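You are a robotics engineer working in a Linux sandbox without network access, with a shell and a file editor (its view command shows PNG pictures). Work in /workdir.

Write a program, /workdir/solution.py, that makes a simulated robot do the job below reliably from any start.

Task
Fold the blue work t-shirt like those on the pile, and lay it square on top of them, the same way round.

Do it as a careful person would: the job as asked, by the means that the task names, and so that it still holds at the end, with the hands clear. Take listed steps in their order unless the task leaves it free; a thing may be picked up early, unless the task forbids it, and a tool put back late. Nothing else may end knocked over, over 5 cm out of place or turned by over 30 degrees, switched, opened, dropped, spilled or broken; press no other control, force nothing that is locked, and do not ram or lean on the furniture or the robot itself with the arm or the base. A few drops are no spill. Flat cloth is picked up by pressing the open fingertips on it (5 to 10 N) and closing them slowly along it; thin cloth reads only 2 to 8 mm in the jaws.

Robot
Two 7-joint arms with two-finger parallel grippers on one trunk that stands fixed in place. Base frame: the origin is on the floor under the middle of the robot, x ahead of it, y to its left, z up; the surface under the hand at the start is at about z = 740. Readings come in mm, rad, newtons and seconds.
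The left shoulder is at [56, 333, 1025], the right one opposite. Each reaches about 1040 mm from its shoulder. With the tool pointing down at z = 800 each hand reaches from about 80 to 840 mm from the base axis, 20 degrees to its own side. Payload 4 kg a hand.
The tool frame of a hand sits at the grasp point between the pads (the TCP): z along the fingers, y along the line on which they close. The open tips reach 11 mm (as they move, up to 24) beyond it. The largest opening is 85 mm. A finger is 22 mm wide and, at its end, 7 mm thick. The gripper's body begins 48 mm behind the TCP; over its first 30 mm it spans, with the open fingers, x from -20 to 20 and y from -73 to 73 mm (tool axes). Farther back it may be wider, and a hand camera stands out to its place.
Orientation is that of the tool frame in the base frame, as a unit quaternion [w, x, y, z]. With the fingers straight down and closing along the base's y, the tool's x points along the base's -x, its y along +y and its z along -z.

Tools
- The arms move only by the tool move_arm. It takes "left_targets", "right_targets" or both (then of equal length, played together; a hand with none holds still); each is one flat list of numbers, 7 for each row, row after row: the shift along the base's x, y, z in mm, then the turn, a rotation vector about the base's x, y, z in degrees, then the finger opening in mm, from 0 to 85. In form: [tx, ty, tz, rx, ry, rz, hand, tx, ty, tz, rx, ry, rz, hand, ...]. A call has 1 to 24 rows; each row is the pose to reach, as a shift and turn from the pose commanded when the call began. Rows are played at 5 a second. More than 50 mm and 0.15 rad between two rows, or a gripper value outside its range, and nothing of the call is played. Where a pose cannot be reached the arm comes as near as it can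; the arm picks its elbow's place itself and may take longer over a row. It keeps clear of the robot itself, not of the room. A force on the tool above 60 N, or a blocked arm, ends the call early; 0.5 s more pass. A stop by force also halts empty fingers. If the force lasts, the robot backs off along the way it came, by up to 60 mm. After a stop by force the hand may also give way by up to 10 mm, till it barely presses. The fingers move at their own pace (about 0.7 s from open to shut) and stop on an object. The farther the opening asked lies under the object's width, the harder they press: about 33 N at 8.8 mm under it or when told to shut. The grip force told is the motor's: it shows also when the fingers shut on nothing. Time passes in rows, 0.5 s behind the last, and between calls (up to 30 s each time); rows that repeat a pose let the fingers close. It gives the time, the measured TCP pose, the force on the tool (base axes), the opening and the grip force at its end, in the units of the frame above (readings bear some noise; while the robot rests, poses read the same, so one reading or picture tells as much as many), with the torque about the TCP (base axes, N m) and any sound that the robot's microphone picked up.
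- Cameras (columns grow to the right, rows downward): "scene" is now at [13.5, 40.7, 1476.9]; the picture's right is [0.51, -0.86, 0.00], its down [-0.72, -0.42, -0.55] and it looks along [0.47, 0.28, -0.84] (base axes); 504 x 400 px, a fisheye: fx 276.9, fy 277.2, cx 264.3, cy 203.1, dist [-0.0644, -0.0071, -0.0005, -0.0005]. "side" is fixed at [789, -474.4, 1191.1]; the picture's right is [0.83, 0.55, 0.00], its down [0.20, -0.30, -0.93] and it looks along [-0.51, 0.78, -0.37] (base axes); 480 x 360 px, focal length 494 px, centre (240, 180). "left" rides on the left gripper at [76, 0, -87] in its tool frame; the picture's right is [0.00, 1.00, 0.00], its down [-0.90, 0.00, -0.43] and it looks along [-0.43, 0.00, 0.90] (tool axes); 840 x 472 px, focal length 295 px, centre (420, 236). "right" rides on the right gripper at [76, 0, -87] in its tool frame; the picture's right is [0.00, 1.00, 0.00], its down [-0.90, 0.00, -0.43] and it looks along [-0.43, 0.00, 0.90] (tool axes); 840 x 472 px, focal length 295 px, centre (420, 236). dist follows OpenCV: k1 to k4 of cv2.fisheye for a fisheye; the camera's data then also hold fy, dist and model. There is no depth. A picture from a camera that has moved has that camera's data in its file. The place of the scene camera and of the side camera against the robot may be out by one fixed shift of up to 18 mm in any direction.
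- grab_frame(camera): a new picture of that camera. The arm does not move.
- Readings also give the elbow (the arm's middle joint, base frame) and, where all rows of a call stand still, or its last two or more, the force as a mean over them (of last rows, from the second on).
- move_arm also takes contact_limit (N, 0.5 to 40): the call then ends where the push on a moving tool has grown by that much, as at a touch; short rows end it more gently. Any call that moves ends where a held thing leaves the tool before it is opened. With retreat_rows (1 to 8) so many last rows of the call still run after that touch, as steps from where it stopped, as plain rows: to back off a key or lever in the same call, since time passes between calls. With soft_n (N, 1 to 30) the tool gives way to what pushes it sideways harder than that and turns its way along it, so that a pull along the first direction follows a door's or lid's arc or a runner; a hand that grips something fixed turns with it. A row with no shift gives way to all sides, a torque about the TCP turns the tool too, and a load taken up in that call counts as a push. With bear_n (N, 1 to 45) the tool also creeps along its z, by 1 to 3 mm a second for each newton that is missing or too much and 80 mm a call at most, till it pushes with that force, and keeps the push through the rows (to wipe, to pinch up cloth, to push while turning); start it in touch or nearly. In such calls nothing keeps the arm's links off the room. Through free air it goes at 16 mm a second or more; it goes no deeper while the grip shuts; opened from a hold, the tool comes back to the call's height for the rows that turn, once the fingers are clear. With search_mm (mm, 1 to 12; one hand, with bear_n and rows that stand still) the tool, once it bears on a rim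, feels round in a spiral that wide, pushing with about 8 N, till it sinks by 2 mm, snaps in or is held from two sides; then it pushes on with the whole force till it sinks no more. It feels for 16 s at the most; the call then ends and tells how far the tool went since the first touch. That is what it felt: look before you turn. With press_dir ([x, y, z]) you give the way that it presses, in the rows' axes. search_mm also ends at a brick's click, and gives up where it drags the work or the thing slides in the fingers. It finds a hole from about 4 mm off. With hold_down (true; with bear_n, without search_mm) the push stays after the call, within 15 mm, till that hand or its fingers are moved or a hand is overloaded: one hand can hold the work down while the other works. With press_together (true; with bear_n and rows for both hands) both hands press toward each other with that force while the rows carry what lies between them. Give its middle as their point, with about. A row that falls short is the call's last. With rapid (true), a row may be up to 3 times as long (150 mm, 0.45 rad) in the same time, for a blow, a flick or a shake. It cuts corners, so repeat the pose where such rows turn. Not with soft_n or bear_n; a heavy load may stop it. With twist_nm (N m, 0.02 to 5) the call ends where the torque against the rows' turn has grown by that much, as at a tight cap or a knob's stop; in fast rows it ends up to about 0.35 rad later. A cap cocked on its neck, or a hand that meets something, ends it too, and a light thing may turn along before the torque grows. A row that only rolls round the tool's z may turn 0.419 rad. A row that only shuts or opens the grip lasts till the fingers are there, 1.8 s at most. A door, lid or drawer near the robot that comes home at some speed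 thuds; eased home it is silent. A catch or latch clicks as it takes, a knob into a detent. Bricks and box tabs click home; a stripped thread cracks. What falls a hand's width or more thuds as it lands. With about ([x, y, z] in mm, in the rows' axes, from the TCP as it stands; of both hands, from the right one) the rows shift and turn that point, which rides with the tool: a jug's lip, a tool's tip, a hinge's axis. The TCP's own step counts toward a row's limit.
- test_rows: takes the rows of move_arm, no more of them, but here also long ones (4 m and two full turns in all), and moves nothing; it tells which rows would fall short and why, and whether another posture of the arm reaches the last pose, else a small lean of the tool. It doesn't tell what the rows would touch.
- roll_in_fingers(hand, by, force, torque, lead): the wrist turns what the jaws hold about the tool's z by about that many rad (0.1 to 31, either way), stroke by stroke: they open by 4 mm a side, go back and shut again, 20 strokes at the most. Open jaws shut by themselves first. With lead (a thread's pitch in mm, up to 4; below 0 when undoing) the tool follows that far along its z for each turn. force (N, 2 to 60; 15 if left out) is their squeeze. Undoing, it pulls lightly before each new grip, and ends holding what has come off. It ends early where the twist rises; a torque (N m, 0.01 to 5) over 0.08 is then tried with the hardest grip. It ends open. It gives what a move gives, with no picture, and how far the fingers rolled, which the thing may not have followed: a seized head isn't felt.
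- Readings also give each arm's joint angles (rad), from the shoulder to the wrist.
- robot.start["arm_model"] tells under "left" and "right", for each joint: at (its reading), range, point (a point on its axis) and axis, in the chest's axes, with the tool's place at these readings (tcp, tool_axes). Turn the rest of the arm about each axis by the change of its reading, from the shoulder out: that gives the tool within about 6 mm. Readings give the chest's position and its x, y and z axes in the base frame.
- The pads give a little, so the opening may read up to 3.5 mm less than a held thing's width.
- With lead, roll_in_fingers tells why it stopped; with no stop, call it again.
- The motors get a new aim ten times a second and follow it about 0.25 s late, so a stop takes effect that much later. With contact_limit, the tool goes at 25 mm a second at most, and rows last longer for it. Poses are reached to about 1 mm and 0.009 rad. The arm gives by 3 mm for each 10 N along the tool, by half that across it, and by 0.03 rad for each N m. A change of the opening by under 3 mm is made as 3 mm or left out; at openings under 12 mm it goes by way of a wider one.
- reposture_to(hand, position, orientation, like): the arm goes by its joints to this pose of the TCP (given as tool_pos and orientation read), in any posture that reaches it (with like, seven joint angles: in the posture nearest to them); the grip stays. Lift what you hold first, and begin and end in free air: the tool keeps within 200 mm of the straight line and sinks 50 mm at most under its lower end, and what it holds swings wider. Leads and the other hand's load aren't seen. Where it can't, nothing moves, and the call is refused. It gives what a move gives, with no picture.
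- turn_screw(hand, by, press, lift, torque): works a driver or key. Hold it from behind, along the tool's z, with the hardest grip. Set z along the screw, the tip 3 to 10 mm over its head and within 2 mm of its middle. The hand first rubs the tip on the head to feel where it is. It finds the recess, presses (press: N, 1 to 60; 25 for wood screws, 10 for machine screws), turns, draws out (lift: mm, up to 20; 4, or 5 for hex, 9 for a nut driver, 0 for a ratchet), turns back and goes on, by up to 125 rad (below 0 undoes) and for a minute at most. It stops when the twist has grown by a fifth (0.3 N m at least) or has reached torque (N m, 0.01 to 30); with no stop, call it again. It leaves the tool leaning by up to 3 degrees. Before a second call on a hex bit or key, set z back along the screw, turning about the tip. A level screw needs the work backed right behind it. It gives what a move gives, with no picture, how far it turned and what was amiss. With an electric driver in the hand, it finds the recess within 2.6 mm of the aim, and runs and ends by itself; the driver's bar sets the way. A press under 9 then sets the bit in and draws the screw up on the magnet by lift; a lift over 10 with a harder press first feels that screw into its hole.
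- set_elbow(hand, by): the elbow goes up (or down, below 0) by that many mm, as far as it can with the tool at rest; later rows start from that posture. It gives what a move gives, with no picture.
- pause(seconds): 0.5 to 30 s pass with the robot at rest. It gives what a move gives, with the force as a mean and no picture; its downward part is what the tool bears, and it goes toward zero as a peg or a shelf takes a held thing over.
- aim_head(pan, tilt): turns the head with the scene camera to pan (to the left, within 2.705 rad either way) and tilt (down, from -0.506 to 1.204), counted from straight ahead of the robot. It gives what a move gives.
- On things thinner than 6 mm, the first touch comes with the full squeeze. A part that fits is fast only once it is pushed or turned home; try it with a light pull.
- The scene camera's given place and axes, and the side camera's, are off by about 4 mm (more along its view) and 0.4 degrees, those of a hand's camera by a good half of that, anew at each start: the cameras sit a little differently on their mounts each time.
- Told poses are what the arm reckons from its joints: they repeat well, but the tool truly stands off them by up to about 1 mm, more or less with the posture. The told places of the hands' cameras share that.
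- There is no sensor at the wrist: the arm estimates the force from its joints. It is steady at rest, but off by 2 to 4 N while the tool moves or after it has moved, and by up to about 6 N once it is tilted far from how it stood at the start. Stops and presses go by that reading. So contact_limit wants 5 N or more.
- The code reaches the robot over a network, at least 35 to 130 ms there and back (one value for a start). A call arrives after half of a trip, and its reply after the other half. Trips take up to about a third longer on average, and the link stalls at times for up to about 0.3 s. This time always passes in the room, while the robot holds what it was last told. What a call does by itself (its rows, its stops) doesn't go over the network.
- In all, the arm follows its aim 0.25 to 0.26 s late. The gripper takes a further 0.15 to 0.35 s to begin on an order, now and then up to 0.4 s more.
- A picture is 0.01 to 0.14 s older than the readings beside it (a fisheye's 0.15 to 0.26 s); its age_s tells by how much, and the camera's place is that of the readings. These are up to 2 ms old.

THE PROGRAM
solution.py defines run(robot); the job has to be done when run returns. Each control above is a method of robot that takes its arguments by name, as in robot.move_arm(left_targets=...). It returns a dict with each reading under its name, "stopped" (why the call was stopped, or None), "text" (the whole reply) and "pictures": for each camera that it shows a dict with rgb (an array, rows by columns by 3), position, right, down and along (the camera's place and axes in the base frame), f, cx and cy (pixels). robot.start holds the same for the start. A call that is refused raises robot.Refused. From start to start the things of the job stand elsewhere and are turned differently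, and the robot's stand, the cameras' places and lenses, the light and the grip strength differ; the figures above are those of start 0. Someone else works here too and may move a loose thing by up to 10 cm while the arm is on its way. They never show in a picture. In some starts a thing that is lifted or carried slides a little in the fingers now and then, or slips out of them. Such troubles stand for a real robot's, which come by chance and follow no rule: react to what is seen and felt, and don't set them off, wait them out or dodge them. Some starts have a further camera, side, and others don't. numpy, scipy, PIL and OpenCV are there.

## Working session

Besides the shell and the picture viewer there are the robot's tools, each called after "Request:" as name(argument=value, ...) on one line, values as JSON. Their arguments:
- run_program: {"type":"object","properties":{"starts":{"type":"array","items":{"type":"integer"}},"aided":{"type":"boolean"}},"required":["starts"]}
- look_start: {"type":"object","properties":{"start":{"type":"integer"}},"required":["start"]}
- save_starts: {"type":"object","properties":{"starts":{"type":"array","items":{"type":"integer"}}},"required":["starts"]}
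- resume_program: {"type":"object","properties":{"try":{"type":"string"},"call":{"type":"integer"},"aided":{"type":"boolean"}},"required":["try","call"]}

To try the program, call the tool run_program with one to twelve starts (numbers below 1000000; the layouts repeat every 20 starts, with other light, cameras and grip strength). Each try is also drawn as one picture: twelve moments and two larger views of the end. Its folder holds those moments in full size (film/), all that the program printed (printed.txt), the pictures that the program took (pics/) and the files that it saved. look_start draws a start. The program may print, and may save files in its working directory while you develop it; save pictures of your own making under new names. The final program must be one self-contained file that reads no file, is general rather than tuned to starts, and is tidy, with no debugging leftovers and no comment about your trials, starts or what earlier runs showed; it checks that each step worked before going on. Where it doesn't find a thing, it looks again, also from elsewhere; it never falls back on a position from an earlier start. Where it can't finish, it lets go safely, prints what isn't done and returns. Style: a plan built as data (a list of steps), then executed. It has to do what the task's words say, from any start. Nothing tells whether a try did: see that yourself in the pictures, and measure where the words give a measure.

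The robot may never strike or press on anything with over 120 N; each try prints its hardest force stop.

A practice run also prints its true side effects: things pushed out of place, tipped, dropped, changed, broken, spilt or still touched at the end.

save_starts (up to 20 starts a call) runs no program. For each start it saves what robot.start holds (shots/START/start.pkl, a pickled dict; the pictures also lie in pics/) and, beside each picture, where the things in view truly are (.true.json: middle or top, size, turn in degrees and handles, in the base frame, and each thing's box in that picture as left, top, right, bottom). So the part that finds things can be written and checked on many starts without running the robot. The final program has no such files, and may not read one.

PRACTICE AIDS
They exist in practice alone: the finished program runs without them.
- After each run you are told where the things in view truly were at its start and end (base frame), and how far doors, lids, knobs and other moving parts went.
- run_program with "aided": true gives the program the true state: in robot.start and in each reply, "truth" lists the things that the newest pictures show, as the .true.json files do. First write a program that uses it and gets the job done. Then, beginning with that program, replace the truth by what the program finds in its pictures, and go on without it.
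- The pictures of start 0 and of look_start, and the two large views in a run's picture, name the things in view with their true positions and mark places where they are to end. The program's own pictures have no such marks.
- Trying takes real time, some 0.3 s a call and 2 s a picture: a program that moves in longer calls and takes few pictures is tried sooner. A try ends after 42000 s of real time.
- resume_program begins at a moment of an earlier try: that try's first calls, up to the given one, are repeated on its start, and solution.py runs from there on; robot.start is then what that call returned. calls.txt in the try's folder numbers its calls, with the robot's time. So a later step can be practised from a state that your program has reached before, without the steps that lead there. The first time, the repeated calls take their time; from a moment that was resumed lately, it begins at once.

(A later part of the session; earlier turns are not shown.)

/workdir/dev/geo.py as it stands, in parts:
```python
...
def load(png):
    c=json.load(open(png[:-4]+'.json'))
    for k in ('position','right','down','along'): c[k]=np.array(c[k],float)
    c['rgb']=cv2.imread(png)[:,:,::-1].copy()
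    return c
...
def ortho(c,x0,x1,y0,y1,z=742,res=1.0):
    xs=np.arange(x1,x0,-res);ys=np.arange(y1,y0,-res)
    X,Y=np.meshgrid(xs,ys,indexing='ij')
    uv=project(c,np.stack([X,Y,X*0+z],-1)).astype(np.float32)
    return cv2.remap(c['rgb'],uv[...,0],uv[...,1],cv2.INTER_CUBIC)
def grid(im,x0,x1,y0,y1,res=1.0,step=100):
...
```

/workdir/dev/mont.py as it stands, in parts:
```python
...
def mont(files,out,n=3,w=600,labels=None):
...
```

Request:
run_program(starts=[0,8,11,4,5,12,13,17,3,2,9,10], aided=true)

```text
start 0: the program ran to its end; ended at 146 s after 57 calls; force stops 1, the hardest at 60 N; side effects: none; picture: runs/007_start0/film.png
truly, at the start (base frame, mm): blue work t-shirt middle [571.0, 43.0, 777.0], its own corners (two of the hem, then the upper outer ends) [[466.0, 22.0, 742.0], [571.0, 77.0, 742.0], [502.0, 172.0, 741.0], [513.0, -3.0, 741.0]], the middle of its top edge [696.0, 124.0, 742.0], 14% lying open; folded blue t-shirt middle [481.0, -352.0, 769.0], turned -89.0 degrees; folded blue t-shirt middle [498.0, -347.0, 749.0], turned -91.0 degrees; red towel middle [482.0, 597.0, 767.0], its own corners [[453.0, 618.0, 745.0], [409.0, 495.0, 745.0], [559.0, 553.0, 768.0], [577.0, 715.0, 741.0]], 25% lying open; brush pot middle [636.0, 495.0, 765.0], turned -90.0 degrees; steel tray middle [447.0, 587.0, 752.0], turned -90.0 degrees
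truly, at the end (base frame, mm): blue work t-shirt middle [548.0, -335.0, 793.0], its own corners (two of the hem, then the upper outer ends) [[634.0, -442.0, 786.0], [768.0, -318.0, 743.0], [774.0, -356.0, 744.0], [472.0, -380.0, 780.0]], the middle of its top edge [627.0, -261.0, 790.0], 23% lying open; folded blue t-shirt middle [481.0, -354.0, 769.0], turned -89.0 degrees; red towel middle [482.0, 597.0, 767.0], its own corners [[453.0, 618.0, 745.0], [409.0, 495.0, 745.0], [559.0, 553.0, 768.0], [577.0, 715.0, 741.0]], 25% lying open; folded blue t-shirt middle [497.0, -348.0, 749.0], turned -91.0 degrees; steel tray middle [447.0, 587.0, 752.0], turned -90.0 degrees; brush pot middle [636.0, 495.0, 765.0], turned -90.0 degrees; planet gear middle [452.0, -556.0, 762.0], turned -90.0 degrees; pot strainer middle [620.0, 591.0, 760.0], turned -90.0 degrees

start 8: the program ran to its end; ended at 154 s after 57 calls; force stops 0; side effects: none; picture: runs/007_start8/film.png
truly, at the start (base frame, mm): blue work t-shirt middle [603.0, 128.0, 777.0], its own corners (two of the hem, then the upper outer ends) [[511.0, 75.0, 742.0], [593.0, 160.0, 742.0], [498.0, 229.0, 741.0], [563.0, 66.0, 741.0]], the middle of its top edge [697.0, 243.0, 742.0], 14% lying open; folded blue t-shirt middle [481.0, -352.0, 769.0], turned -89.0 degrees; folded blue t-shirt middle [498.0, -347.0, 749.0], turned -91.0 degrees; brush pot middle [636.0, 495.0, 765.0], turned -90.0 degrees; pot brush middle [734.0, 505.0, 802.0], turned -90.0 degrees
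truly, at the end (base frame, mm): blue work t-shirt middle [575.0, -262.0, 787.0], its own corners (two of the hem, then the upper outer ends) [[446.0, -342.0, 791.0], [471.0, -463.0, 781.0], [645.0, -142.0, 764.0], [690.0, -259.0, 769.0]], the middle of its top edge [750.0, -156.0, 742.0], 27% lying open; folded blue t-shirt middle [481.0, -352.0, 769.0], turned -89.0 degrees; red towel middle [482.0, 597.0, 767.0], its own corners [[453.0, 618.0, 745.0], [409.0, 495.0, 745.0], [559.0, 553.0, 768.0], [577.0, 715.0, 741.0]], 25% lying open; folded blue t-shirt middle [498.0, -347.0, 749.0], turned -91.0 degrees; steel tray middle [447.0, 587.0, 752.0], turned -90.0 degrees; brush pot middle [636.0, 495.0, 765.0], turned -90.0 degrees; planet gear middle [452.0, -556.0, 762.0], turned -90.0 degrees; pot strainer middle [620.0, 591.0, 760.0], turned -90.0 degrees

start 11: the program ran to its end; ended at 149 s after 57 calls; force stops 0; side effects: none; picture: runs/007_start11/film.png
truly, at the start (base frame, mm): blue work t-shirt middle [570.0, 46.0, 777.0], its own corners (two of the hem, then the upper outer ends) [[464.0, 48.0, 742.0], [578.0, 79.0, 742.0], [531.0, 187.0, 741.0], [503.0, 13.0, 741.0]], the middle of its top edge [709.0, 98.0, 742.0], 14% lying open; folded blue t-shirt middle [481.0, -352.0, 769.0], turned -89.0 degrees; folded blue t-shirt middle [498.0, -347.0, 749.0], turned -91.0 degrees; brush pot middle [636.0, 495.0, 765.0], turned -90.0 degrees; pot brush middle [734.0, 505.0, 802.0], turned -90.0 degrees; red towel middle [482.0, 597.0, 767.0], its own corners [[453.0, 618.0, 745.0], [409.0, 495.0, 745.0], [559.0, 553.0, 768.0], [577.0, 715.0, 741.0]], 25% lying open; steel tray middle [447.0, 587.0, 752.0], turned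 -90.0 degrees; pot strainer middle [620.0, 591.0, 760.0], turned -90.0 degrees; brush block middle [734.0, 505.0, 753.0], turned -90.0 degrees
truly, at the end (base frame, mm): blue work t-shirt middle [660.0, -20.0, 754.0], its own corners (two of the hem, then the upper outer ends) [[565.0, -4.0, 749.0], [585.0, 14.0, 766.0], [775.0, 104.0, 741.0], [707.0, -191.0, 743.0]], the middle of its top edge [883.0, -58.0, 742.0], 39% lying open; folded blue t-shirt middle [481.0, -352.0, 769.0], turned -89.0 degrees; red towel middle [482.0, 597.0, 767.0], its own corners [[453.0, 618.0, 745.0], [409.0, 495.0, 745.0], [559.0, 553.0, 768.0], [577.0, 715.0, 741.0]], 25% lying open; steel tray middle [447.0, 587.0, 752.0], turned -90.0 degrees; folded blue t-shirt middle [498.0, -347.0, 749.0], turned -91.0 degrees; brush pot middle [636.0, 495.0, 765.0], turned -90.0 degrees; planet gear middle [452.0, -556.0, 762.0], turned -90.0 degrees; pot strainer middle [620.0, 591.0, 760.0], turned -90.0 degrees

start 4: the program ran to its end; ended at 143 s after 57 calls; force stops 0; side effects: none; picture: runs/007_start4/film.png
truly, at the start (base frame, mm): blue work t-shirt middle [431.0, -20.0, 777.0], its own corners (two of the hem, then the upper outer ends) [[344.0, -82.0, 742.0], [418.0, 11.0, 742.0], [317.0, 70.0, 741.0], [397.0, -86.0, 741.0]], the middle of its top edge [513.0, 103.0, 742.0], 14% lying open; brush pot middle [536.0, 395.0, 765.0], turned -90.0 degrees; pot brush middle [634.0, 405.0, 802.0], turned -90.0 degrees; folded blue t-shirt middle [381.0, -452.0, 769.0], turned -89.0 degrees; folded blue t-shirt middle [398.0, -447.0, 749.0], turned -91.0 degrees; red towel middle [382.0, 497.0, 767.0], its own corners [[353.0, 518.0, 745.0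], [309.0, 395.0, 745.0], [459.0, 453.0, 768.0], [477.0, 615.0, 741.0]], 25% lying open; brush block middle [634.0, 405.0, 753.0], turned -90.0 degrees; pot strainer middle [520.0, 491.0, 760.0], turned -90.0 degrees
truly, at the end (base frame, mm): blue work t-shirt middle [675.0, -79.0, 756.0], its own corners (two of the hem, then the upper outer ends) [[749.0, -102.0, 745.0], [794.0, -11.0, 794.0], [761.0, -36.0, 753.0], [707.0, -254.0, 741.0]], the middle of its top edge [854.0, -83.0, 742.0], 29% lying open; folded blue t-shirt middle [381.0, -452.0, 769.0], turned -89.0 degrees; red towel middle [382.0, 497.0, 767.0], its own corners [[353.0, 518.0, 745.0], [309.0, 395.0, 745.0], [459.0, 453.0, 768.0], [477.0, 615.0, 741.0]], 25% lying open; steel tray middle [347.0, 487.0, 752.0], turned -90.0 degrees; folded blue t-shirt middle [398.0, -447.0, 749.0], turned -91.0 degrees; brush pot middle [536.0, 395.0, 765.0], turned -90.0 degrees; planet gear middle [352.0, -656.0, 762.0], turned -90.0 degrees; pot strainer middle [520.0, 491.0, 760.0], turned -90.0 degrees

start 5: the program ran to its end; ended at 154 s after 57 calls; force stops 0; side effects: none; picture: runs/007_start5/film.png
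truly, at the start (base frame, mm): blue work t-shirt middle [483.0, 57.0, 777.0], its own corners (two of the hem, then the upper outer ends) [[392.0, 1.0, 742.0], [472.0, 88.0, 742.0], [374.0, 154.0, 741.0], [444.0, -7.0, 741.0]], the middle of its top edge [572.0, 175.0, 742.0], 14% lying open; pot brush middle [634.0, 405.0, 802.0], turned -90.0 degrees; folded blue t-shirt middle [381.0, -452.0, 769.0], turned -89.0 degrees; brush pot middle [536.0, 395.0, 765.0], turned -90.0 degrees; folded blue t-shirt middle [398.0, -447.0, 749.0], turned -91.0 degrees
truly, at the end (base frame, mm): blue work t-shirt middle [438.0, -442.0, 795.0], its own corners (two of the hem, then the upper outer ends) [[416.0, -370.0, 791.0], [376.0, -479.0, 781.0], [638.0, -525.0, 741.0], [619.0, -391.0, 742.0]], the middle of its top edge [606.0, -437.0, 748.0], 25% lying open; folded blue t-shirt middle [381.0, -452.0, 769.0], turned -89.0 degrees; red towel middle [382.0, 497.0, 767.0], its own corners [[353.0, 518.0, 745.0], [309.0, 395.0, 745.0], [459.0, 453.0, 768.0], [477.0, 615.0, 741.0]], 25% lying open; folded blue t-shirt middle [398.0, -447.0, 749.0], turned -91.0 degrees; steel tray middle [347.0, 487.0, 752.0], turned -90.0 degrees; brush pot middle [536.0, 395.0, 765.0], turned -90.0 degrees; planet gear middle [352.0, -656.0, 762.0], turned -90.0 degrees; pot strainer middle [520.0, 491.0, 760.0], turned -90.0 degrees

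start 12: the program ran to its end; ended at 149 s after 57 calls; force stops 0; side effects: none; picture: runs/007_start12/film.png
truly, at the start (base frame, mm): blue work t-shirt middle [497.0, 15.0, 777.0], its own corners (two of the hem, then the upper outer ends) [[391.0, 18.0, 742.0], [505.0, 48.0, 742.0], [459.0, 156.0, 741.0], [430.0, -17.0, 741.0]], the middle of its top edge [637.0, 66.0, 742.0], 14% lying open; red towel middle [482.0, 497.0, 767.0], its own corners [[453.0, 518.0, 745.0], [409.0, 395.0, 745.0], [559.0, 453.0, 768.0], [577.0, 615.0, 741.0]], 25% lying open; brush pot middle [636.0, 395.0, 765.0], turned -90.0 degrees; steel tray middle [447.0, 487.0, 752.0], turned -90.0 degrees
truly, at the end (base frame, mm): blue work t-shirt middle [662.0, -284.0, 769.0], its own corners (two of the hem, then the upper outer ends) [[336.0, -455.0, 782.0], [650.0, -317.0, 766.0], [675.0, -83.0, 741.0], [792.0, -351.0, 741.0]], the middle of its top edge [860.0, -128.0, 742.0], 34% lying open; folded blue t-shirt middle [481.0, -452.0, 769.0], turned -89.0 degrees; red towel middle [482.0, 497.0, 767.0], its own corners [[453.0, 518.0, 745.0], [409.0, 395.0, 745.0], [559.0, 453.0, 768.0], [577.0, 615.0, 741.0]], 25% lying open; folded blue t-shirt middle [498.0, -447.0, 749.0], turned -91.0 degrees; steel tray middle [447.0, 487.0, 752.0], turned -90.0 degrees; brush pot middle [636.0, 395.0, 765.0], turned -90.0 degrees; planet gear middle [452.0, -656.0, 762.0], turned -90.0 degrees; pot strainer middle [620.0, 491.0, 760.0], turned -90.0 degrees

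start 13: the program ran to its end; ended at 142 s after 51 calls; force stops 0; side effects: none; picture: runs/007_start13/film.png
truly, at the start (base frame, mm): blue work t-shirt middle [595.0, 124.0, 777.0], its own corners (two of the hem, then the upper outer ends) [[521.0, 47.0, 742.0], [576.0, 152.0, 742.0], [465.0, 190.0, 741.0], [574.0, 53.0, 741.0]], the middle of its top edge [651.0, 261.0, 742.0], 14% lying open; brush pot middle [636.0, 495.0, 765.0], turned -90.0 degrees; folded blue t-shirt middle [481.0, -352.0, 769.0], turned -89.0 degrees; folded blue t-shirt middle [498.0, -347.0, 749.0], turned -91.0 degrees; pot brush middle [734.0, 505.0, 802.0], turned -90.0 degrees; red towel middle [482.0, 597.0, 767.0], its own corners [[453.0, 618.0, 745.0], [409.0, 495.0, 745.0], [559.0, 553.0, 768.0], [577.0, 715.0, 741.0]], 25% lying open
truly, at the end (base frame, mm): blue work t-shirt middle [540.0, -269.0, 786.0], its own corners (two of the hem, then the upper outer ends) [[525.0, -340.0, 837.0], [368.0, -344.0, 837.0], [644.0, -236.0, 788.0], [452.0, -115.0, 741.0]], the middle of its top edge [682.0, -140.0, 745.0], 30% lying open; folded blue t-shirt middle [481.0, -352.0, 769.0], turned -89.0 degrees; red towel middle [482.0, 597.0, 767.0], its own corners [[453.0, 618.0, 745.0], [409.0, 495.0, 745.0], [559.0, 553.0, 768.0], [577.0, 715.0, 741.0]], 25% lying open; folded blue t-shirt middle [498.0, -347.0, 749.0], turned -91.0 degrees; steel tray middle [447.0, 587.0, 752.0], turned -90.0 degrees; brush pot middle [636.0, 495.0, 765.0], turned -90.0 degrees; planet gear middle [452.0, -556.0, 762.0], turned -90.0 degrees; pot strainer middle [620.0, 591.0, 760.0], turned -90.0 degrees

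start 17: the program crashed; ended at 105 s after 37 calls; force stops 0; side effects: none; picture: runs/007_start17/film.png
truly, at the start (base frame, mm): blue work t-shirt middle [537.0, 92.0, 777.0], its own corners (two of the hem, then the upper outer ends) [[431.0, 79.0, 742.0], [541.0, 125.0, 742.0], [480.0, 226.0, 741.0], [475.0, 50.0, 741.0]], the middle of its top edge [668.0, 161.0, 742.0], 14% lying open; folded blue t-shirt middle [481.0, -352.0, 769.0], turned -89.0 degrees; folded blue t-shirt middle [498.0, -347.0, 749.0], turned -91.0 degrees; brush pot middle [636.0, 495.0, 765.0], turned -90.0 degrees; pot brush middle [734.0, 505.0, 802.0], turned -90.0 degrees; red towel middle [482.0, 597.0, 767.0], its own corners [[453.0, 618.0, 745.0], [409.0, 495.0, 745.0], [559.0, 553.0, 768.0], [577.0, 715.0, 741.0]], 25% lying open; steel tray middle [447.0, 587.0, 752.0], turned -90.0 degrees
truly, at the end (base frame, mm): blue work t-shirt middle [488.0, 55.0, 756.0], its own corners (two of the hem, then the upper outer ends) [[512.0, 150.0, 792.0], [518.0, 213.0, 780.0], [455.0, -54.0, 759.0], [281.0, -32.0, 726.0]], the middle of its top edge [462.0, -60.0, 744.0], 33% lying open; red towel middle [482.0, 597.0, 767.0], its own corners [[453.0, 618.0, 745.0], [409.0, 495.0, 745.0], [559.0, 553.0, 768.0], [577.0, 715.0, 741.0]], 25% lying open; steel tray middle [447.0, 587.0, 752.0], turned -90.0 degrees; brush pot middle [636.0, 495.0, 765.0], turned -90.0 degrees; pot strainer middle [620.0, 591.0, 760.0], turned -90.0 degrees
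Traceback (most recent call last):
  File "solution.py", line 322, in run
    f(g, robot, T, v)
    ~^^^^^^^^^^^^^^^^
  File "solution.py", line 297, in gamma
    release(g, list(spots))
    ~~~~~~~^^^^^^^^^^^^^^^^
  File "solution.py", line 199, in release
    g.go(**{h: (g.pos[h] + [0, 0, up],) for h in hands}, tag="up")
    ~~~~^^^^^^^^^^^^^^^^^^^^^^^^^^^^^^^^^^^^^^^^^^^^^^^^^^^^^^^^^^
  File "solution.py", line 120, in go
    raise RuntimeError("short")
RuntimeError: short

start 3: the program ran to its end; ended at 137 s after 52 calls; force stops 0; side effects: none; picture: runs/007_start3/film.png
truly, at the start (base frame, mm): blue work t-shirt middle [559.0, -32.0, 777.0], its own corners (two of the hem, then the upper outer ends) [[462.0, -76.0, 742.0], [552.0, 1.0, 742.0], [463.0, 78.0, 741.0], [512.0, -91.0, 741.0]], the middle of its top edge [663.0, 74.0, 742.0], 14% lying open; brush pot middle [636.0, 395.0, 765.0], turned -90.0 degrees; pot brush middle [734.0, 405.0, 802.0], turned -90.0 degrees; red towel middle [483.0, 497.0, 767.0], its own corners [[453.0, 518.0, 745.0], [409.0, 395.0, 745.0], [559.0, 453.0, 768.0], [577.0, 614.0, 741.0]], 25% lying open; folded blue t-shirt middle [481.0, -452.0, 769.0], turned -89.0 degrees; steel tray middle [447.0, 487.0, 752.0], turned -90.0 degrees; pot strainer middle [620.0, 491.0, 760.0], turned -90.0 degrees; folded blue t-shirt middle [498.0, -447.0, 749.0], turned -91.0 degrees; brush block middle [734.0, 405.0, 753.0], turned -90.0 degrees; dust lid middle [708.0, 487.0, 750.0], turned -90.0 degrees
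truly, at the end (base frame, mm): blue work t-shirt middle [507.0, -13.0, 758.0], its own corners (two of the hem, then the upper outer ends) [[471.0, 108.0, 785.0], [635.0, 100.0, 765.0], [482.0, -155.0, 773.0], [362.0, -63.0, 779.0]], the middle of its top edge [513.0, -125.0, 742.0], 34% lying open; folded blue t-shirt middle [481.0, -452.0, 769.0], turned -89.0 degrees; red towel middle [483.0, 497.0, 767.0], its own corners [[453.0, 518.0, 745.0], [409.0, 395.0, 745.0], [559.0, 453.0, 768.0], [577.0, 614.0, 741.0]], 25% lying open; steel tray middle [447.0, 487.0, 752.0], turned -90.0 degrees; folded blue t-shirt middle [498.0, -447.0, 749.0], turned -91.0 degrees; brush pot middle [636.0, 395.0, 765.0], turned -90.0 degrees; planet gear middle [452.0, -656.0, 762.0], turned -90.0 degrees; pot strainer middle [620.0, 491.0, 760.0], turned -90.0 degrees

start 2: the program crashed; ended at 131 s after 44 calls; force stops 2, the hardest at 137 N; side effects: bp brush was pushed out of place; shop towel was pushed out of place; bp brush is still touched; work tee is still touched; picture: runs/007_start2/film.png
truly, at the start (base frame, mm): blue work t-shirt middle [539.0, -83.0, 777.0], its own corners (two of the hem, then the upper outer ends) [[453.0, -147.0, 742.0], [525.0, -53.0, 742.0], [421.0, 4.0, 741.0], [506.0, -150.0, 741.0]], the middle of its top edge [617.0, 43.0, 742.0], 14% lying open; pot brush middle [684.0, 355.0, 802.0], turned -90.0 degrees; brush pot middle [586.0, 345.0, 765.0], turned -90.0 degrees; brush block middle [684.0, 355.0, 753.0], turned -90.0 degrees; folded blue t-shirt middle [431.0, -502.0, 769.0], turned -89.0 degrees; pot strainer middle [570.0, 441.0, 760.0], turned -90.0 degrees; red towel middle [432.0, 447.0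, 767.0], its own corners [[403.0, 468.0, 745.0], [359.0, 345.0, 745.0], [509.0, 403.0, 768.0], [527.0, 565.0, 741.0]], 25% lying open; folded blue t-shirt middle [448.0, -497.0, 749.0], turned -91.0 degrees; steel tray middle [397.0, 437.0, 752.0], turned -90.0 degrees; dust lid middle [658.0, 437.0, 750.0], turned -90.0 degrees; brush pot leaflet middle [841.0, 372.0, 873.0], turned -90.0 degrees; pot funnel middle [570.0, 523.0, 762.0], turned -90.0 degrees
truly, at the end (base frame, mm): blue work t-shirt middle [535.0, -210.0, 854.0], its own corners (two of the hem, then the upper outer ends) [[569.0, -315.0, 962.0], [586.0, -324.0, 944.0], [583.0, -264.0, 741.0], [424.0, -43.0, 743.0]], the middle of its top edge [555.0, -215.0, 742.0], 16% lying open; pot brush middle [557.0, -282.0, 1213.0], turned -144.0 degrees; steel tray middle [397.0, 437.0, 752.0], turned -90.0 degrees; red towel middle [533.0, 454.0, 768.0], its own corners [[410.0, 462.0, 745.0], [493.0, 294.0, 769.0], [718.0, 495.0, 741.0], [525.0, 572.0, 741.0]], 37% lying open; brush pot middle [588.0, 348.0, 765.0], turned -89.0 degrees; pot strainer middle [570.0, 441.0, 760.0], turned -90.0 degrees
Traceback (most recent call last):
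  File "solution.py", line 322, in run
    f(g, robot, T, v)
    ~^^^^^^^^^^^^^^^^
  File "solution.py", line 299, in gamma
    transport(g, T, N + u * (340 - v["inset"]), 0, -u, -90, v["open"], 755)
    ~~~~~~~~~^^^^^^^^^^^^^^^^^^^^^^^^^^^^^^^^^^^^^^^^^^^^^^^^^^^^^^^^^^^^^^
  File "solution.py", line 207, in transport
    g.go(right=[(P(p + toward * 30, 850),), (P(p + toward * 150, 1050),), (P(p + toward * 180, 1210),), (T(620, -352, 1220), psi1)], hold=3, tag="carry")
    ~~~~^^^^^^^^^^^^^^^^^^^^^^^^^^^^^^^^^^^^^^^^^^^^^^^^^^^^^^^^^^^^^^^^^^^^^^^^^^^^^^^^^^^^^^^^^^^^^^^^^^^^^^^^^^^^^^^^^^^^^^^^^^^^^^^^^^^^^^^^^^^^^^^^^
  File "solution.py", line 120, in go
    raise RuntimeError("short")
RuntimeError: short

start 9: the program ran to its end; ended at 137 s after 52 calls; force stops 0; side effects: bp funnel tipped; bp funnel was pushed out of place; towel tray was pushed out of place; towel tray is still touched; picture: runs/007_start9/film.png
truly, at the start (base frame, mm): blue work t-shirt middle [423.0, 28.0, 777.0], its own corners (two of the hem, then the upper outer ends) [[323.0, -9.0, 742.0], [418.0, 61.0, 742.0], [335.0, 145.0, 741.0], [373.0, -27.0, 741.0]], the middle of its top edge [534.0, 127.0, 742.0], 14% lying open; pot brush middle [634.0, 405.0, 802.0], turned -90.0 degrees; brush pot middle [536.0, 395.0, 765.0], turned -90.0 degrees; brush block middle [634.0, 405.0, 753.0], turned -90.0 degrees; folded blue t-shirt middle [381.0, -452.0, 769.0], turned -89.0 degrees; folded blue t-shirt middle [398.0, -447.0, 749.0], turned -91.0 degrees; pot strainer middle [520.0, 491.0, 760.0], turned -90.0 degrees; red towel middle [382.0, 497.0, 767.0], its own corners [[353.0, 518.0, 745.0], [309.0, 395.0, 745.0], [459.0, 453.0, 768.0], [477.0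, 615.0, 741.0]], 25% lying open; dust lid middle [608.0, 487.0, 750.0], turned -90.0 degrees; brush pot leaflet middle [791.0, 422.0, 873.0], turned -90.0 degrees; steel tray middle [347.0, 487.0, 752.0], turned -90.0 degrees; pot funnel middle [520.0, 573.0, 762.0], turned -90.0 degrees
truly, at the end (base frame, mm): blue work t-shirt middle [407.0, -433.0, 799.0], its own corners (two of the hem, then the upper outer ends) [[449.0, -563.0, 781.0], [357.0, -459.0, 797.0], [543.0, -510.0, 786.0], [513.0, -259.0, 745.0]], the middle of its top edge [576.0, -417.0, 782.0], 23% lying open; red towel middle [299.0, 217.0, 764.0], its own corners [[278.0, 262.0, 745.0], [170.0, 189.0, 745.0], [317.0, 146.0, 746.0], [484.0, 216.0, 747.0]], 29% lying open; steel tray middle [300.0, 197.0, 752.0], turned -125.0 degrees; folded blue t-shirt middle [381.0, -452.0, 769.0], turned -89.0 degrees; folded blue t-shirt middle [398.0, -447.0, 749.0], turned -91.0 degrees; brush pot middle [536.0, 395.0, 765.0], turned -90.0 degrees; planet gear middle [352.0, -656.0, 762.0], turned -90.0 degrees

start 10: the program ran to its end; ended at 138 s after 52 calls; force stops 0; side effects: none; picture: runs/007_start10/film.png
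truly, at the start (base frame, mm): blue work t-shirt middle [555.0, -187.0, 777.0], its own corners (two of the hem, then the upper outer ends) [[448.0, -188.0, 742.0], [561.0, -154.0, 742.0], [511.0, -47.0, 741.0], [489.0, -222.0, 741.0]], the middle of its top edge [692.0, -131.0, 742.0], 14% lying open; folded blue t-shirt middle [481.0, -652.0, 769.0], turned -89.0 degrees; red towel middle [482.0, 297.0, 767.0], its own corners [[453.0, 318.0, 745.0], [409.0, 195.0, 745.0], [559.0, 253.0, 768.0], [577.0, 415.0, 741.0]], 25% lying open; steel tray middle [447.0, 287.0, 752.0], turned -90.0 degrees; folded blue t-shirt middle [498.0, -647.0, 749.0], turned -91.0 degrees; brush pot middle [636.0, 195.0, 765.0], turned -90.0 degrees
truly, at the end (base frame, mm): blue work t-shirt middle [536.0, -571.0, 788.0], its own corners (two of the hem, then the upper outer ends) [[458.0, -558.0, 824.0], [390.0, -669.0, 784.0], [607.0, -502.0, 769.0], [555.0, -352.0, 749.0]], the middle of its top edge [615.0, -437.0, 742.0], 27% lying open; folded blue t-shirt middle [481.0, -652.0, 769.0], turned -89.0 degrees; red towel middle [482.0, 297.0, 767.0], its own corners [[453.0, 318.0, 745.0], [409.0, 195.0, 745.0], [559.0, 253.0, 768.0], [577.0, 415.0, 741.0]], 25% lying open; folded blue t-shirt middle [498.0, -647.0, 749.0], turned -91.0 degrees; steel tray middle [447.0, 287.0, 752.0], turned -90.0 degrees; brush pot middle [636.0, 195.0, 765.0], turned -90.0 degrees; planet gear middle [452.0, -856.0, 762.0], turned -90.0 degrees; pot strainer middle [620.0, 291.0, 760.0], turned -90.0 degrees
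```

```bash
cd /workdir; cat > dev/stages.py <<'E'
import sys,glob; sys.path.insert(0,'/workdir/dev')
from geo import *; from mont import mont
OFF = {0:(0,0),1:(0,-400),2:(-50,-150),3:(0,-100),4:(-100,-100),5:(-100,-100),6:(-50,-450),7:(-50,-350),8:(0,0),9:(-100,-100),10:(0,-300),11:(0,0),12:(0,-100),13:(0,0),14:(-100,-100),15:(50,-550),16:(-100,-100),17:(0,0),18:(-100,-400),19:(-100,-450)}
# usage: stages.py RUN idx,idx,.. width start...
run=sys.argv[1]; idx=[int(i) for i in sys.argv[2].split(',')]; w=int(sys.argv[3])
ims=[];lab=[]
for k in sys.argv[4:]:
    fs=sorted(glob.glob(f'/workdir/runs/{run}_start{k}/pics/*_scene.png'))
    dx,dy=OFF[int(k)%20]
    for i in idx:
        if i>=len(fs): ims.append(np.zeros((385,500,3),np.uint8)); lab.append('-'); continue
        c=load(fs[i]); c['position']=c['position']-[dx,dy,0]
        ims.append(grid(ortho(c,250,1020,-520,480,745,2.0),250,1020,-520,480,2.0)); lab.append(f'{k}:{i}')
mont(ims,'/workdir/v/m.png',len(idx),w,lab)
E
python3 dev/stages.py 007 3,4,6,7,9 390 0 8 11 4 5 12
```

```text
(no output)
```

View /workdir/v/m.png

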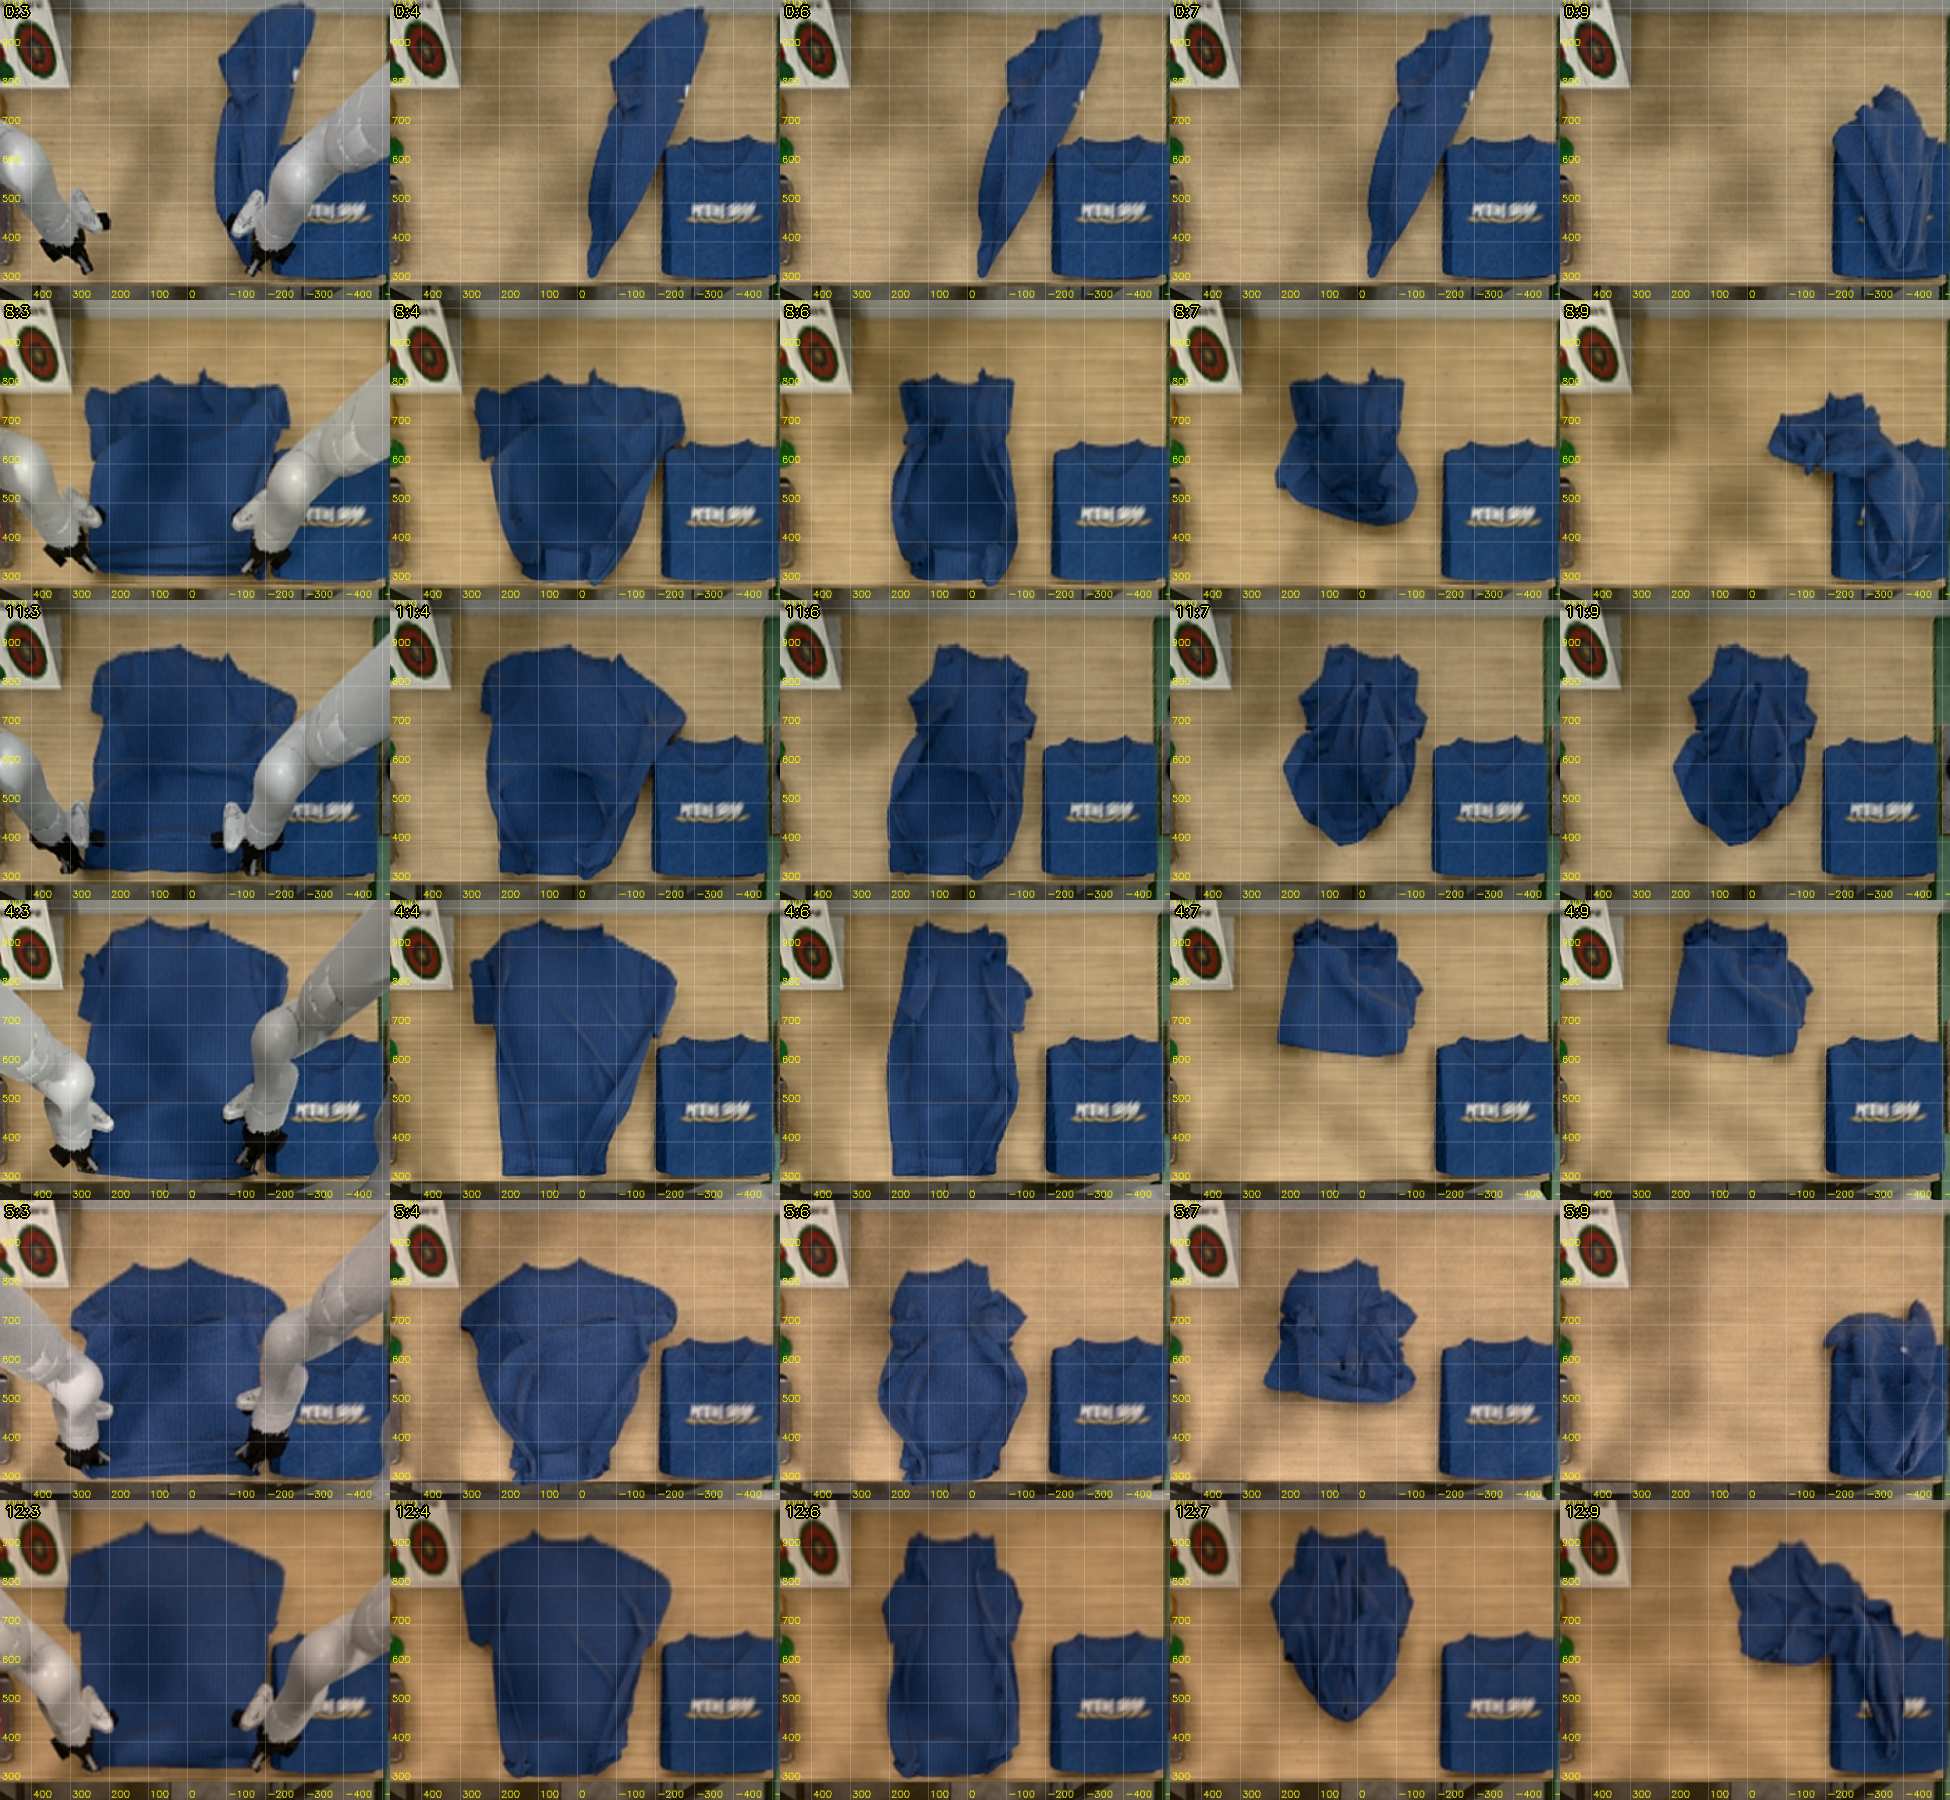

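```bash
cd /workdir; python3 dev/stages.py 007 1,3,4,5,6 390 13 3 9 10; cut -c1-175 runs/007_start4/log.txt | grep -v truth | awk '{$1=$1};1' | sed -n '8,60p' | cut -c1-150; grep -n "stopped" runs/007_start{0,2}/log.txt | cut -c1-260
```

```text
[fingers] real 480 t 34.0 | l [580, 232, 788] F [0.1, 0.8, 2.0] w 40.0 g 0.0 | r [589, -231, 848] F [-0.9, 1.8, -0.7] w 40.4 g 0.0
[go] real 541 t 37.2 | l [330, 231, 998] F [-0.2, 0.1, 0.6] w 40.0 g 0.1 | r [330, -261, 997] F [-2.4, 1.4, -0.8] w 40.4 g 0.0
[down] real 556 t 39.8 | l [313, 235, 766] F [-0.1, 0.3, 1.5] w 33.1 g 0.6 | r [305, -176, 766] F [-0.5, 0.7, 1.2] w 34.5 g 0.1
[fingers] real 632 t 42.3 | l [313, 234, 766] F [0.1, -1.1, 5.8] w 2.9 g 34.0 | r [306, -176, 767] F [-1.5, 0.8, 6.0] w 4.0 g 33.9
[lift] real 802 t 48.1 | l [831, 99, 1426] F [-2.7, 0.1, -2.3] w 2.9 g 33.7 | r [830, -318, 1425] F [-1.4, 2.1, -1.5] w 3.6 g 33.8
[lay2] real 966 t 54.4 | l [253, 158, 807] F [1.3, 1.3, 0.5] w 2.9 g 33.5 | r [252, -260, 807] F [-0.1, 1.3, 0.3] w 3.6 g 33.6
[lay2] real 988 t 55.2 | l [231, 158, 783] F [1.3, 0.4, 0.3] w 2.9 g 33.5 | r [229, -258, 783] F [1.2, 0.0, 0.2] w 3.6 g 33.7
[go] real 1040 t 57.0 | l [231, 158, 788] F [1.2, -0.5, 1.2] w 2.9 g 34.0 | r [229, -258, 788] F [0.1, 1.0, -1.2] w 3.6 g 33.8
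[corners] real 1110 t 59.4 | l [230, 13, 776] F [-0.1, 4.6, 3.0] w 2.9 g 34.1 | r [228, -113, 775] F [0.9, -5.8, 1.6] w 3.6 g 33.8
[fingers] real 1146 t 60.7 | l [229, 16, 774] F [-0.8, 12.3, 2.0] w 31.2 g 0.2 | r [228, -116, 774] F [0.5, -11.5, -0.8] w 31.2 g 0.1
[up] real 1170 t 61.7 | l [230, 15, 866] F [-2.7, 9.8, 2.3] w 31.6 g 0.0 | r [229, -114, 864] F [3.2, -8.6, -2.8] w 31.2 g 0.0
[away] real 1174 t 64.2 | l [301, 301, 1098] F [0.6, 0.2, -0.2] w 31.6 g 0.1 | r [329, -430, 1098] F [0.2, 0.8, 0.4] w 31.6 g 0.1
[down] real 1187 t 67.8 | l [300, 300, 1098] F [0.4, 0.6, 1.3] w 31.6 g 0.0 | r [717, -290, 766] F [-0.9, 0.0, -2.2] w 34.8 g 0.2
[fingers] real 1353 t 73.4 | l [300, 300, 1098] F [0.2, 0.1, 1.3] w 31.6 g 0.2 | r [719, -290, 766] F [-1.3, 0.6, 5.8] w 4.0 g 5.3
[sleeve] real 1422 t 75.8 | l [300, 300, 1098] F [0.3, 0.5, 1.4] w 31.6 g 0.0 | r [724, -148, 773] F [-0.6, 0.9, 0.2] w 3.6 g 4.5
[fingers] real 1459 t 77.1 | l [300, 300, 1098] F [0.2, 0.5, 1.4] w 31.6 g 0.1 | r [724, -147, 772] F [-0.9, 1.2, -0.8] w 31.6 g 0.1
[up] real 1479 t 78.0 | l [301, 300, 1098] F [0.2, 0.5, 1.4] w 31.6 g 0.1 | r [724, -147, 862] F [-1.0, 0.5, -1.6] w 31.6 g 0.1
[away] real 1483 t 81.0 | l [300, 300, 1098] F [-0.2, 0.4, 1.5] w 31.6 g 0.0 | r [328, -431, 1093] F [-0.3, 1.2, 1.5] w 31.6 g 0.0
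[down] real 1517 t 86.5 | l [300, 300, 1098] F [0.4, 0.3, 1.2] w 31.6 g 0.1 | r [741, 120, 768] F [0.5, 2.0, 3.8] w 43.9 g 1.0
[fingers] real 1671 t 92.0 | l [300, 300, 1098] F [0.4, 0.3, 1.1] w 31.6 g 0.0 | r [740, 121, 771] F [-0.9, 2.6, 6.2] w 4.4 g 6.4
[sleeve] real 1746 t 94.6 | l [300, 300, 1098] F [0.5, 0.4, 1.3] w 31.6 g 0.0 | r [732, -25, 775] F [-0.1, 3.0, 2.5] w 4.0 g 4.7
[fingers] real 1816 t 96.9 | l [300, 300, 1098] F [0.5, 0.4, 1.3] w 31.6 g 0.1 | r [732, -25, 776] F [0.7, 0.3, 0.6] w 32.0 g 0.1
[up] real 1839 t 97.9 | l [300, 300, 1098] F [0.4, -0.1, 1.0] w 31.6 g 0.1 | r [730, -27, 862] F [-1.1, 1.5, -0.7] w 32.0 g 0.1
[away] real 1867 t 101.2 | l [300, 300, 1098] F [0.9, -0.1, 1.3] w 31.6 g 0.0 | r [327, -433, 1093] F [-0.6, 1.4, -0.9] w 32.0 g 0.1
[down] real 1882 t 105.5 | l [243, 38, 771] F [0.2, 0.0, -0.1] w 34.8 g 0.0 | r [232, -154, 770] F [2.6, -1.2, 14.4] w 36.4 g 2.6
[fingers] real 1921 t 106.9 | l [242, 37, 770] F [-0.3, -0.1, 6.6] w 4.0 g 34.4 | r [228, -154, 770] F [-3.3, 1.6, 9.2] w 1.6 g 33.5
[hemfold] real 2068 t 111.2 | l [797, 17, 789] F [-0.3, -1.0, -0.1] w 4.0 g 33.8 | r [787, -175, 788] F [-0.5, -0.9, -2.5] w 1.6 g 33.5
[fingers] real 2107 t 112.3 | l [797, 17, 788] F [1.0, -0.8, -0.1] w 32.0 g 0.0 | r [788, -175, 788] F [-1.4, 0.6, -1.3] w 31.6 g 0.0
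[up] real 2136 t 113.3 | l [797, 17, 878] F [-1.0, -1.1, -0.6] w 32.0 g 0.1 | r [787, -175, 879] F [-2.0, 2.8, 0.1] w 31.6 g 0.0
[away] real 2170 t 117.1 | l [299, 301, 1097] F [0.7, -0.4, 0.0] w 32.0 g 0.1 | r [331, -432, 1098] F [0.9, 0.7, -0.9] w 31.6 g 0.1
[down] real 2174 t 120.9 | l [299, 301, 1097] F [0.1, 0.8, 0.4] w 32.0 g 0.0 | r [527, -69, 781] F [0.9, 0.6, 0.3] w 80.3 g 0.1
[fingers] real 2186 t 122.5 | l [299, 301, 1097] F [0.1, 0.8, 0.2] w 32.0 g 0.0 | r [527, -70, 781] F [0.1, 0.8, 0.6] w 0.0 g 22.9
[carry] real 2195 t 127.8 | l [299, 301, 1097] F [-0.2, 0.6, 0.4] w 32.0 g 0.0 | r [614, -263, 1215] F [0.7, 2.8, -0.7] w 0.0 g 23.2
[carry] real 2199 t 131.4 | l [299, 301, 1097] F [0.4, 0.5, 0.7] w 32.0 g 0.1 | r [520, -452, 1220] F [0.8, 1.3, -0.3] w 0.0 g 22.8
[lay] real 2205 t 136.2 | l [299, 301, 1097] F [-0.3, -0.4, 1.1] w 32.0 g 0.1 | r [212, -452, 815] F [-1.0, -1.3, -1.9] w 0.0 g 22.6
[fingers] real 2206 t 137.6 | l [299, 301, 1097] F [-0.2, 0.0, 1.1] w 32.0 g 0.0 | r [212, -452, 815] F [-0.8, -0.5, -1.0] w 45.2 g 0.1
[up] real 2208 t 139.5 | l [299, 301, 1097] F [-0.1, 0.7, 1.0] w 32.0 g 0.1 | r [212, -452, 935] F [-0.2, 0.6, -0.2] w 45.2 g 0.1
[go] real 2211 t 142.7 | l [299, 301, 1097] F [0.4, 0.6, 1.5] w 32.0 g 0.1 | r [330, -453, 1150] F [-0.3, 0.5, -1.9] w 85.2 g 0.1
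runs/007_start0/log.txt:13:[lift] real 959 t 54.0 stopped in row 20 (left hand): the held thing left the tool; the commanded  | l [834, 214, 1375] F [-0.3, -0.1, -1.5] w 0.0 g 20.2 | r [833, -203, 1374] F [-0.1, -0.4, 0.6] w 3.6 g 12.3
runs/007_start0/log.txt:37:[down] real 1681 t 107.6 stopped in row 16 (right hand): the force on the tool passed its limit at 6 | l [538, -24, 777] F [-1.2, -1.1, -0.5] w 34.9 g 0.1 | r [468, -200, 782] F [-1.0, 1.2, 2.5] w 34.9 g 0.1
runs/007_start0/log.txt:39:[hemfold] real 1728 t 109.9 stopped in row 2 (right hand): the held thing left the tool; the commanded  | l [566, -36, 840] F [-0.9, -1.0, -1.1] w 0.0 g 26.7 | r [496, -212, 840] F [-1.0, 1.1, 1.8] w 0.0 g 26.7
runs/007_start2/log.txt:13:[lift] real 957 t 51.2 stopped in row 4 (right hand): the held thing left the tool; the commanded  | l [360, 189, 904] F [-1.7, -0.3, -0.6] w 2.3 g 25.7 | r [618, -15, 925] F [-1.9, 0.0, -1.2] w 0.0 g 15.0
runs/007_start2/log.txt:23:[down] real 1507 t 79.0 stopped in row 16 (left hand): the force on the tool passed its limit at 13 | l [418, 313, 791] F [-0.4, 1.8, 4.7] w 32.7 g 0.7 | r [267, -22, 787] F [-2.1, 0.8, -0.5] w 35.0 g 0.1
runs/007_start2/log.txt:33:[hemfold] real 2035 t 105.2 stopped in row 15 (right hand): the force on the tool passed its limit at 8 | l [755, 472, 849] F [-1.5, 0.3, 1.3] w 1.9 g 25.9 | r [821, 310, 892] F [-10.7, -1.6, 2.9] w 1.5 g 25.8
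```

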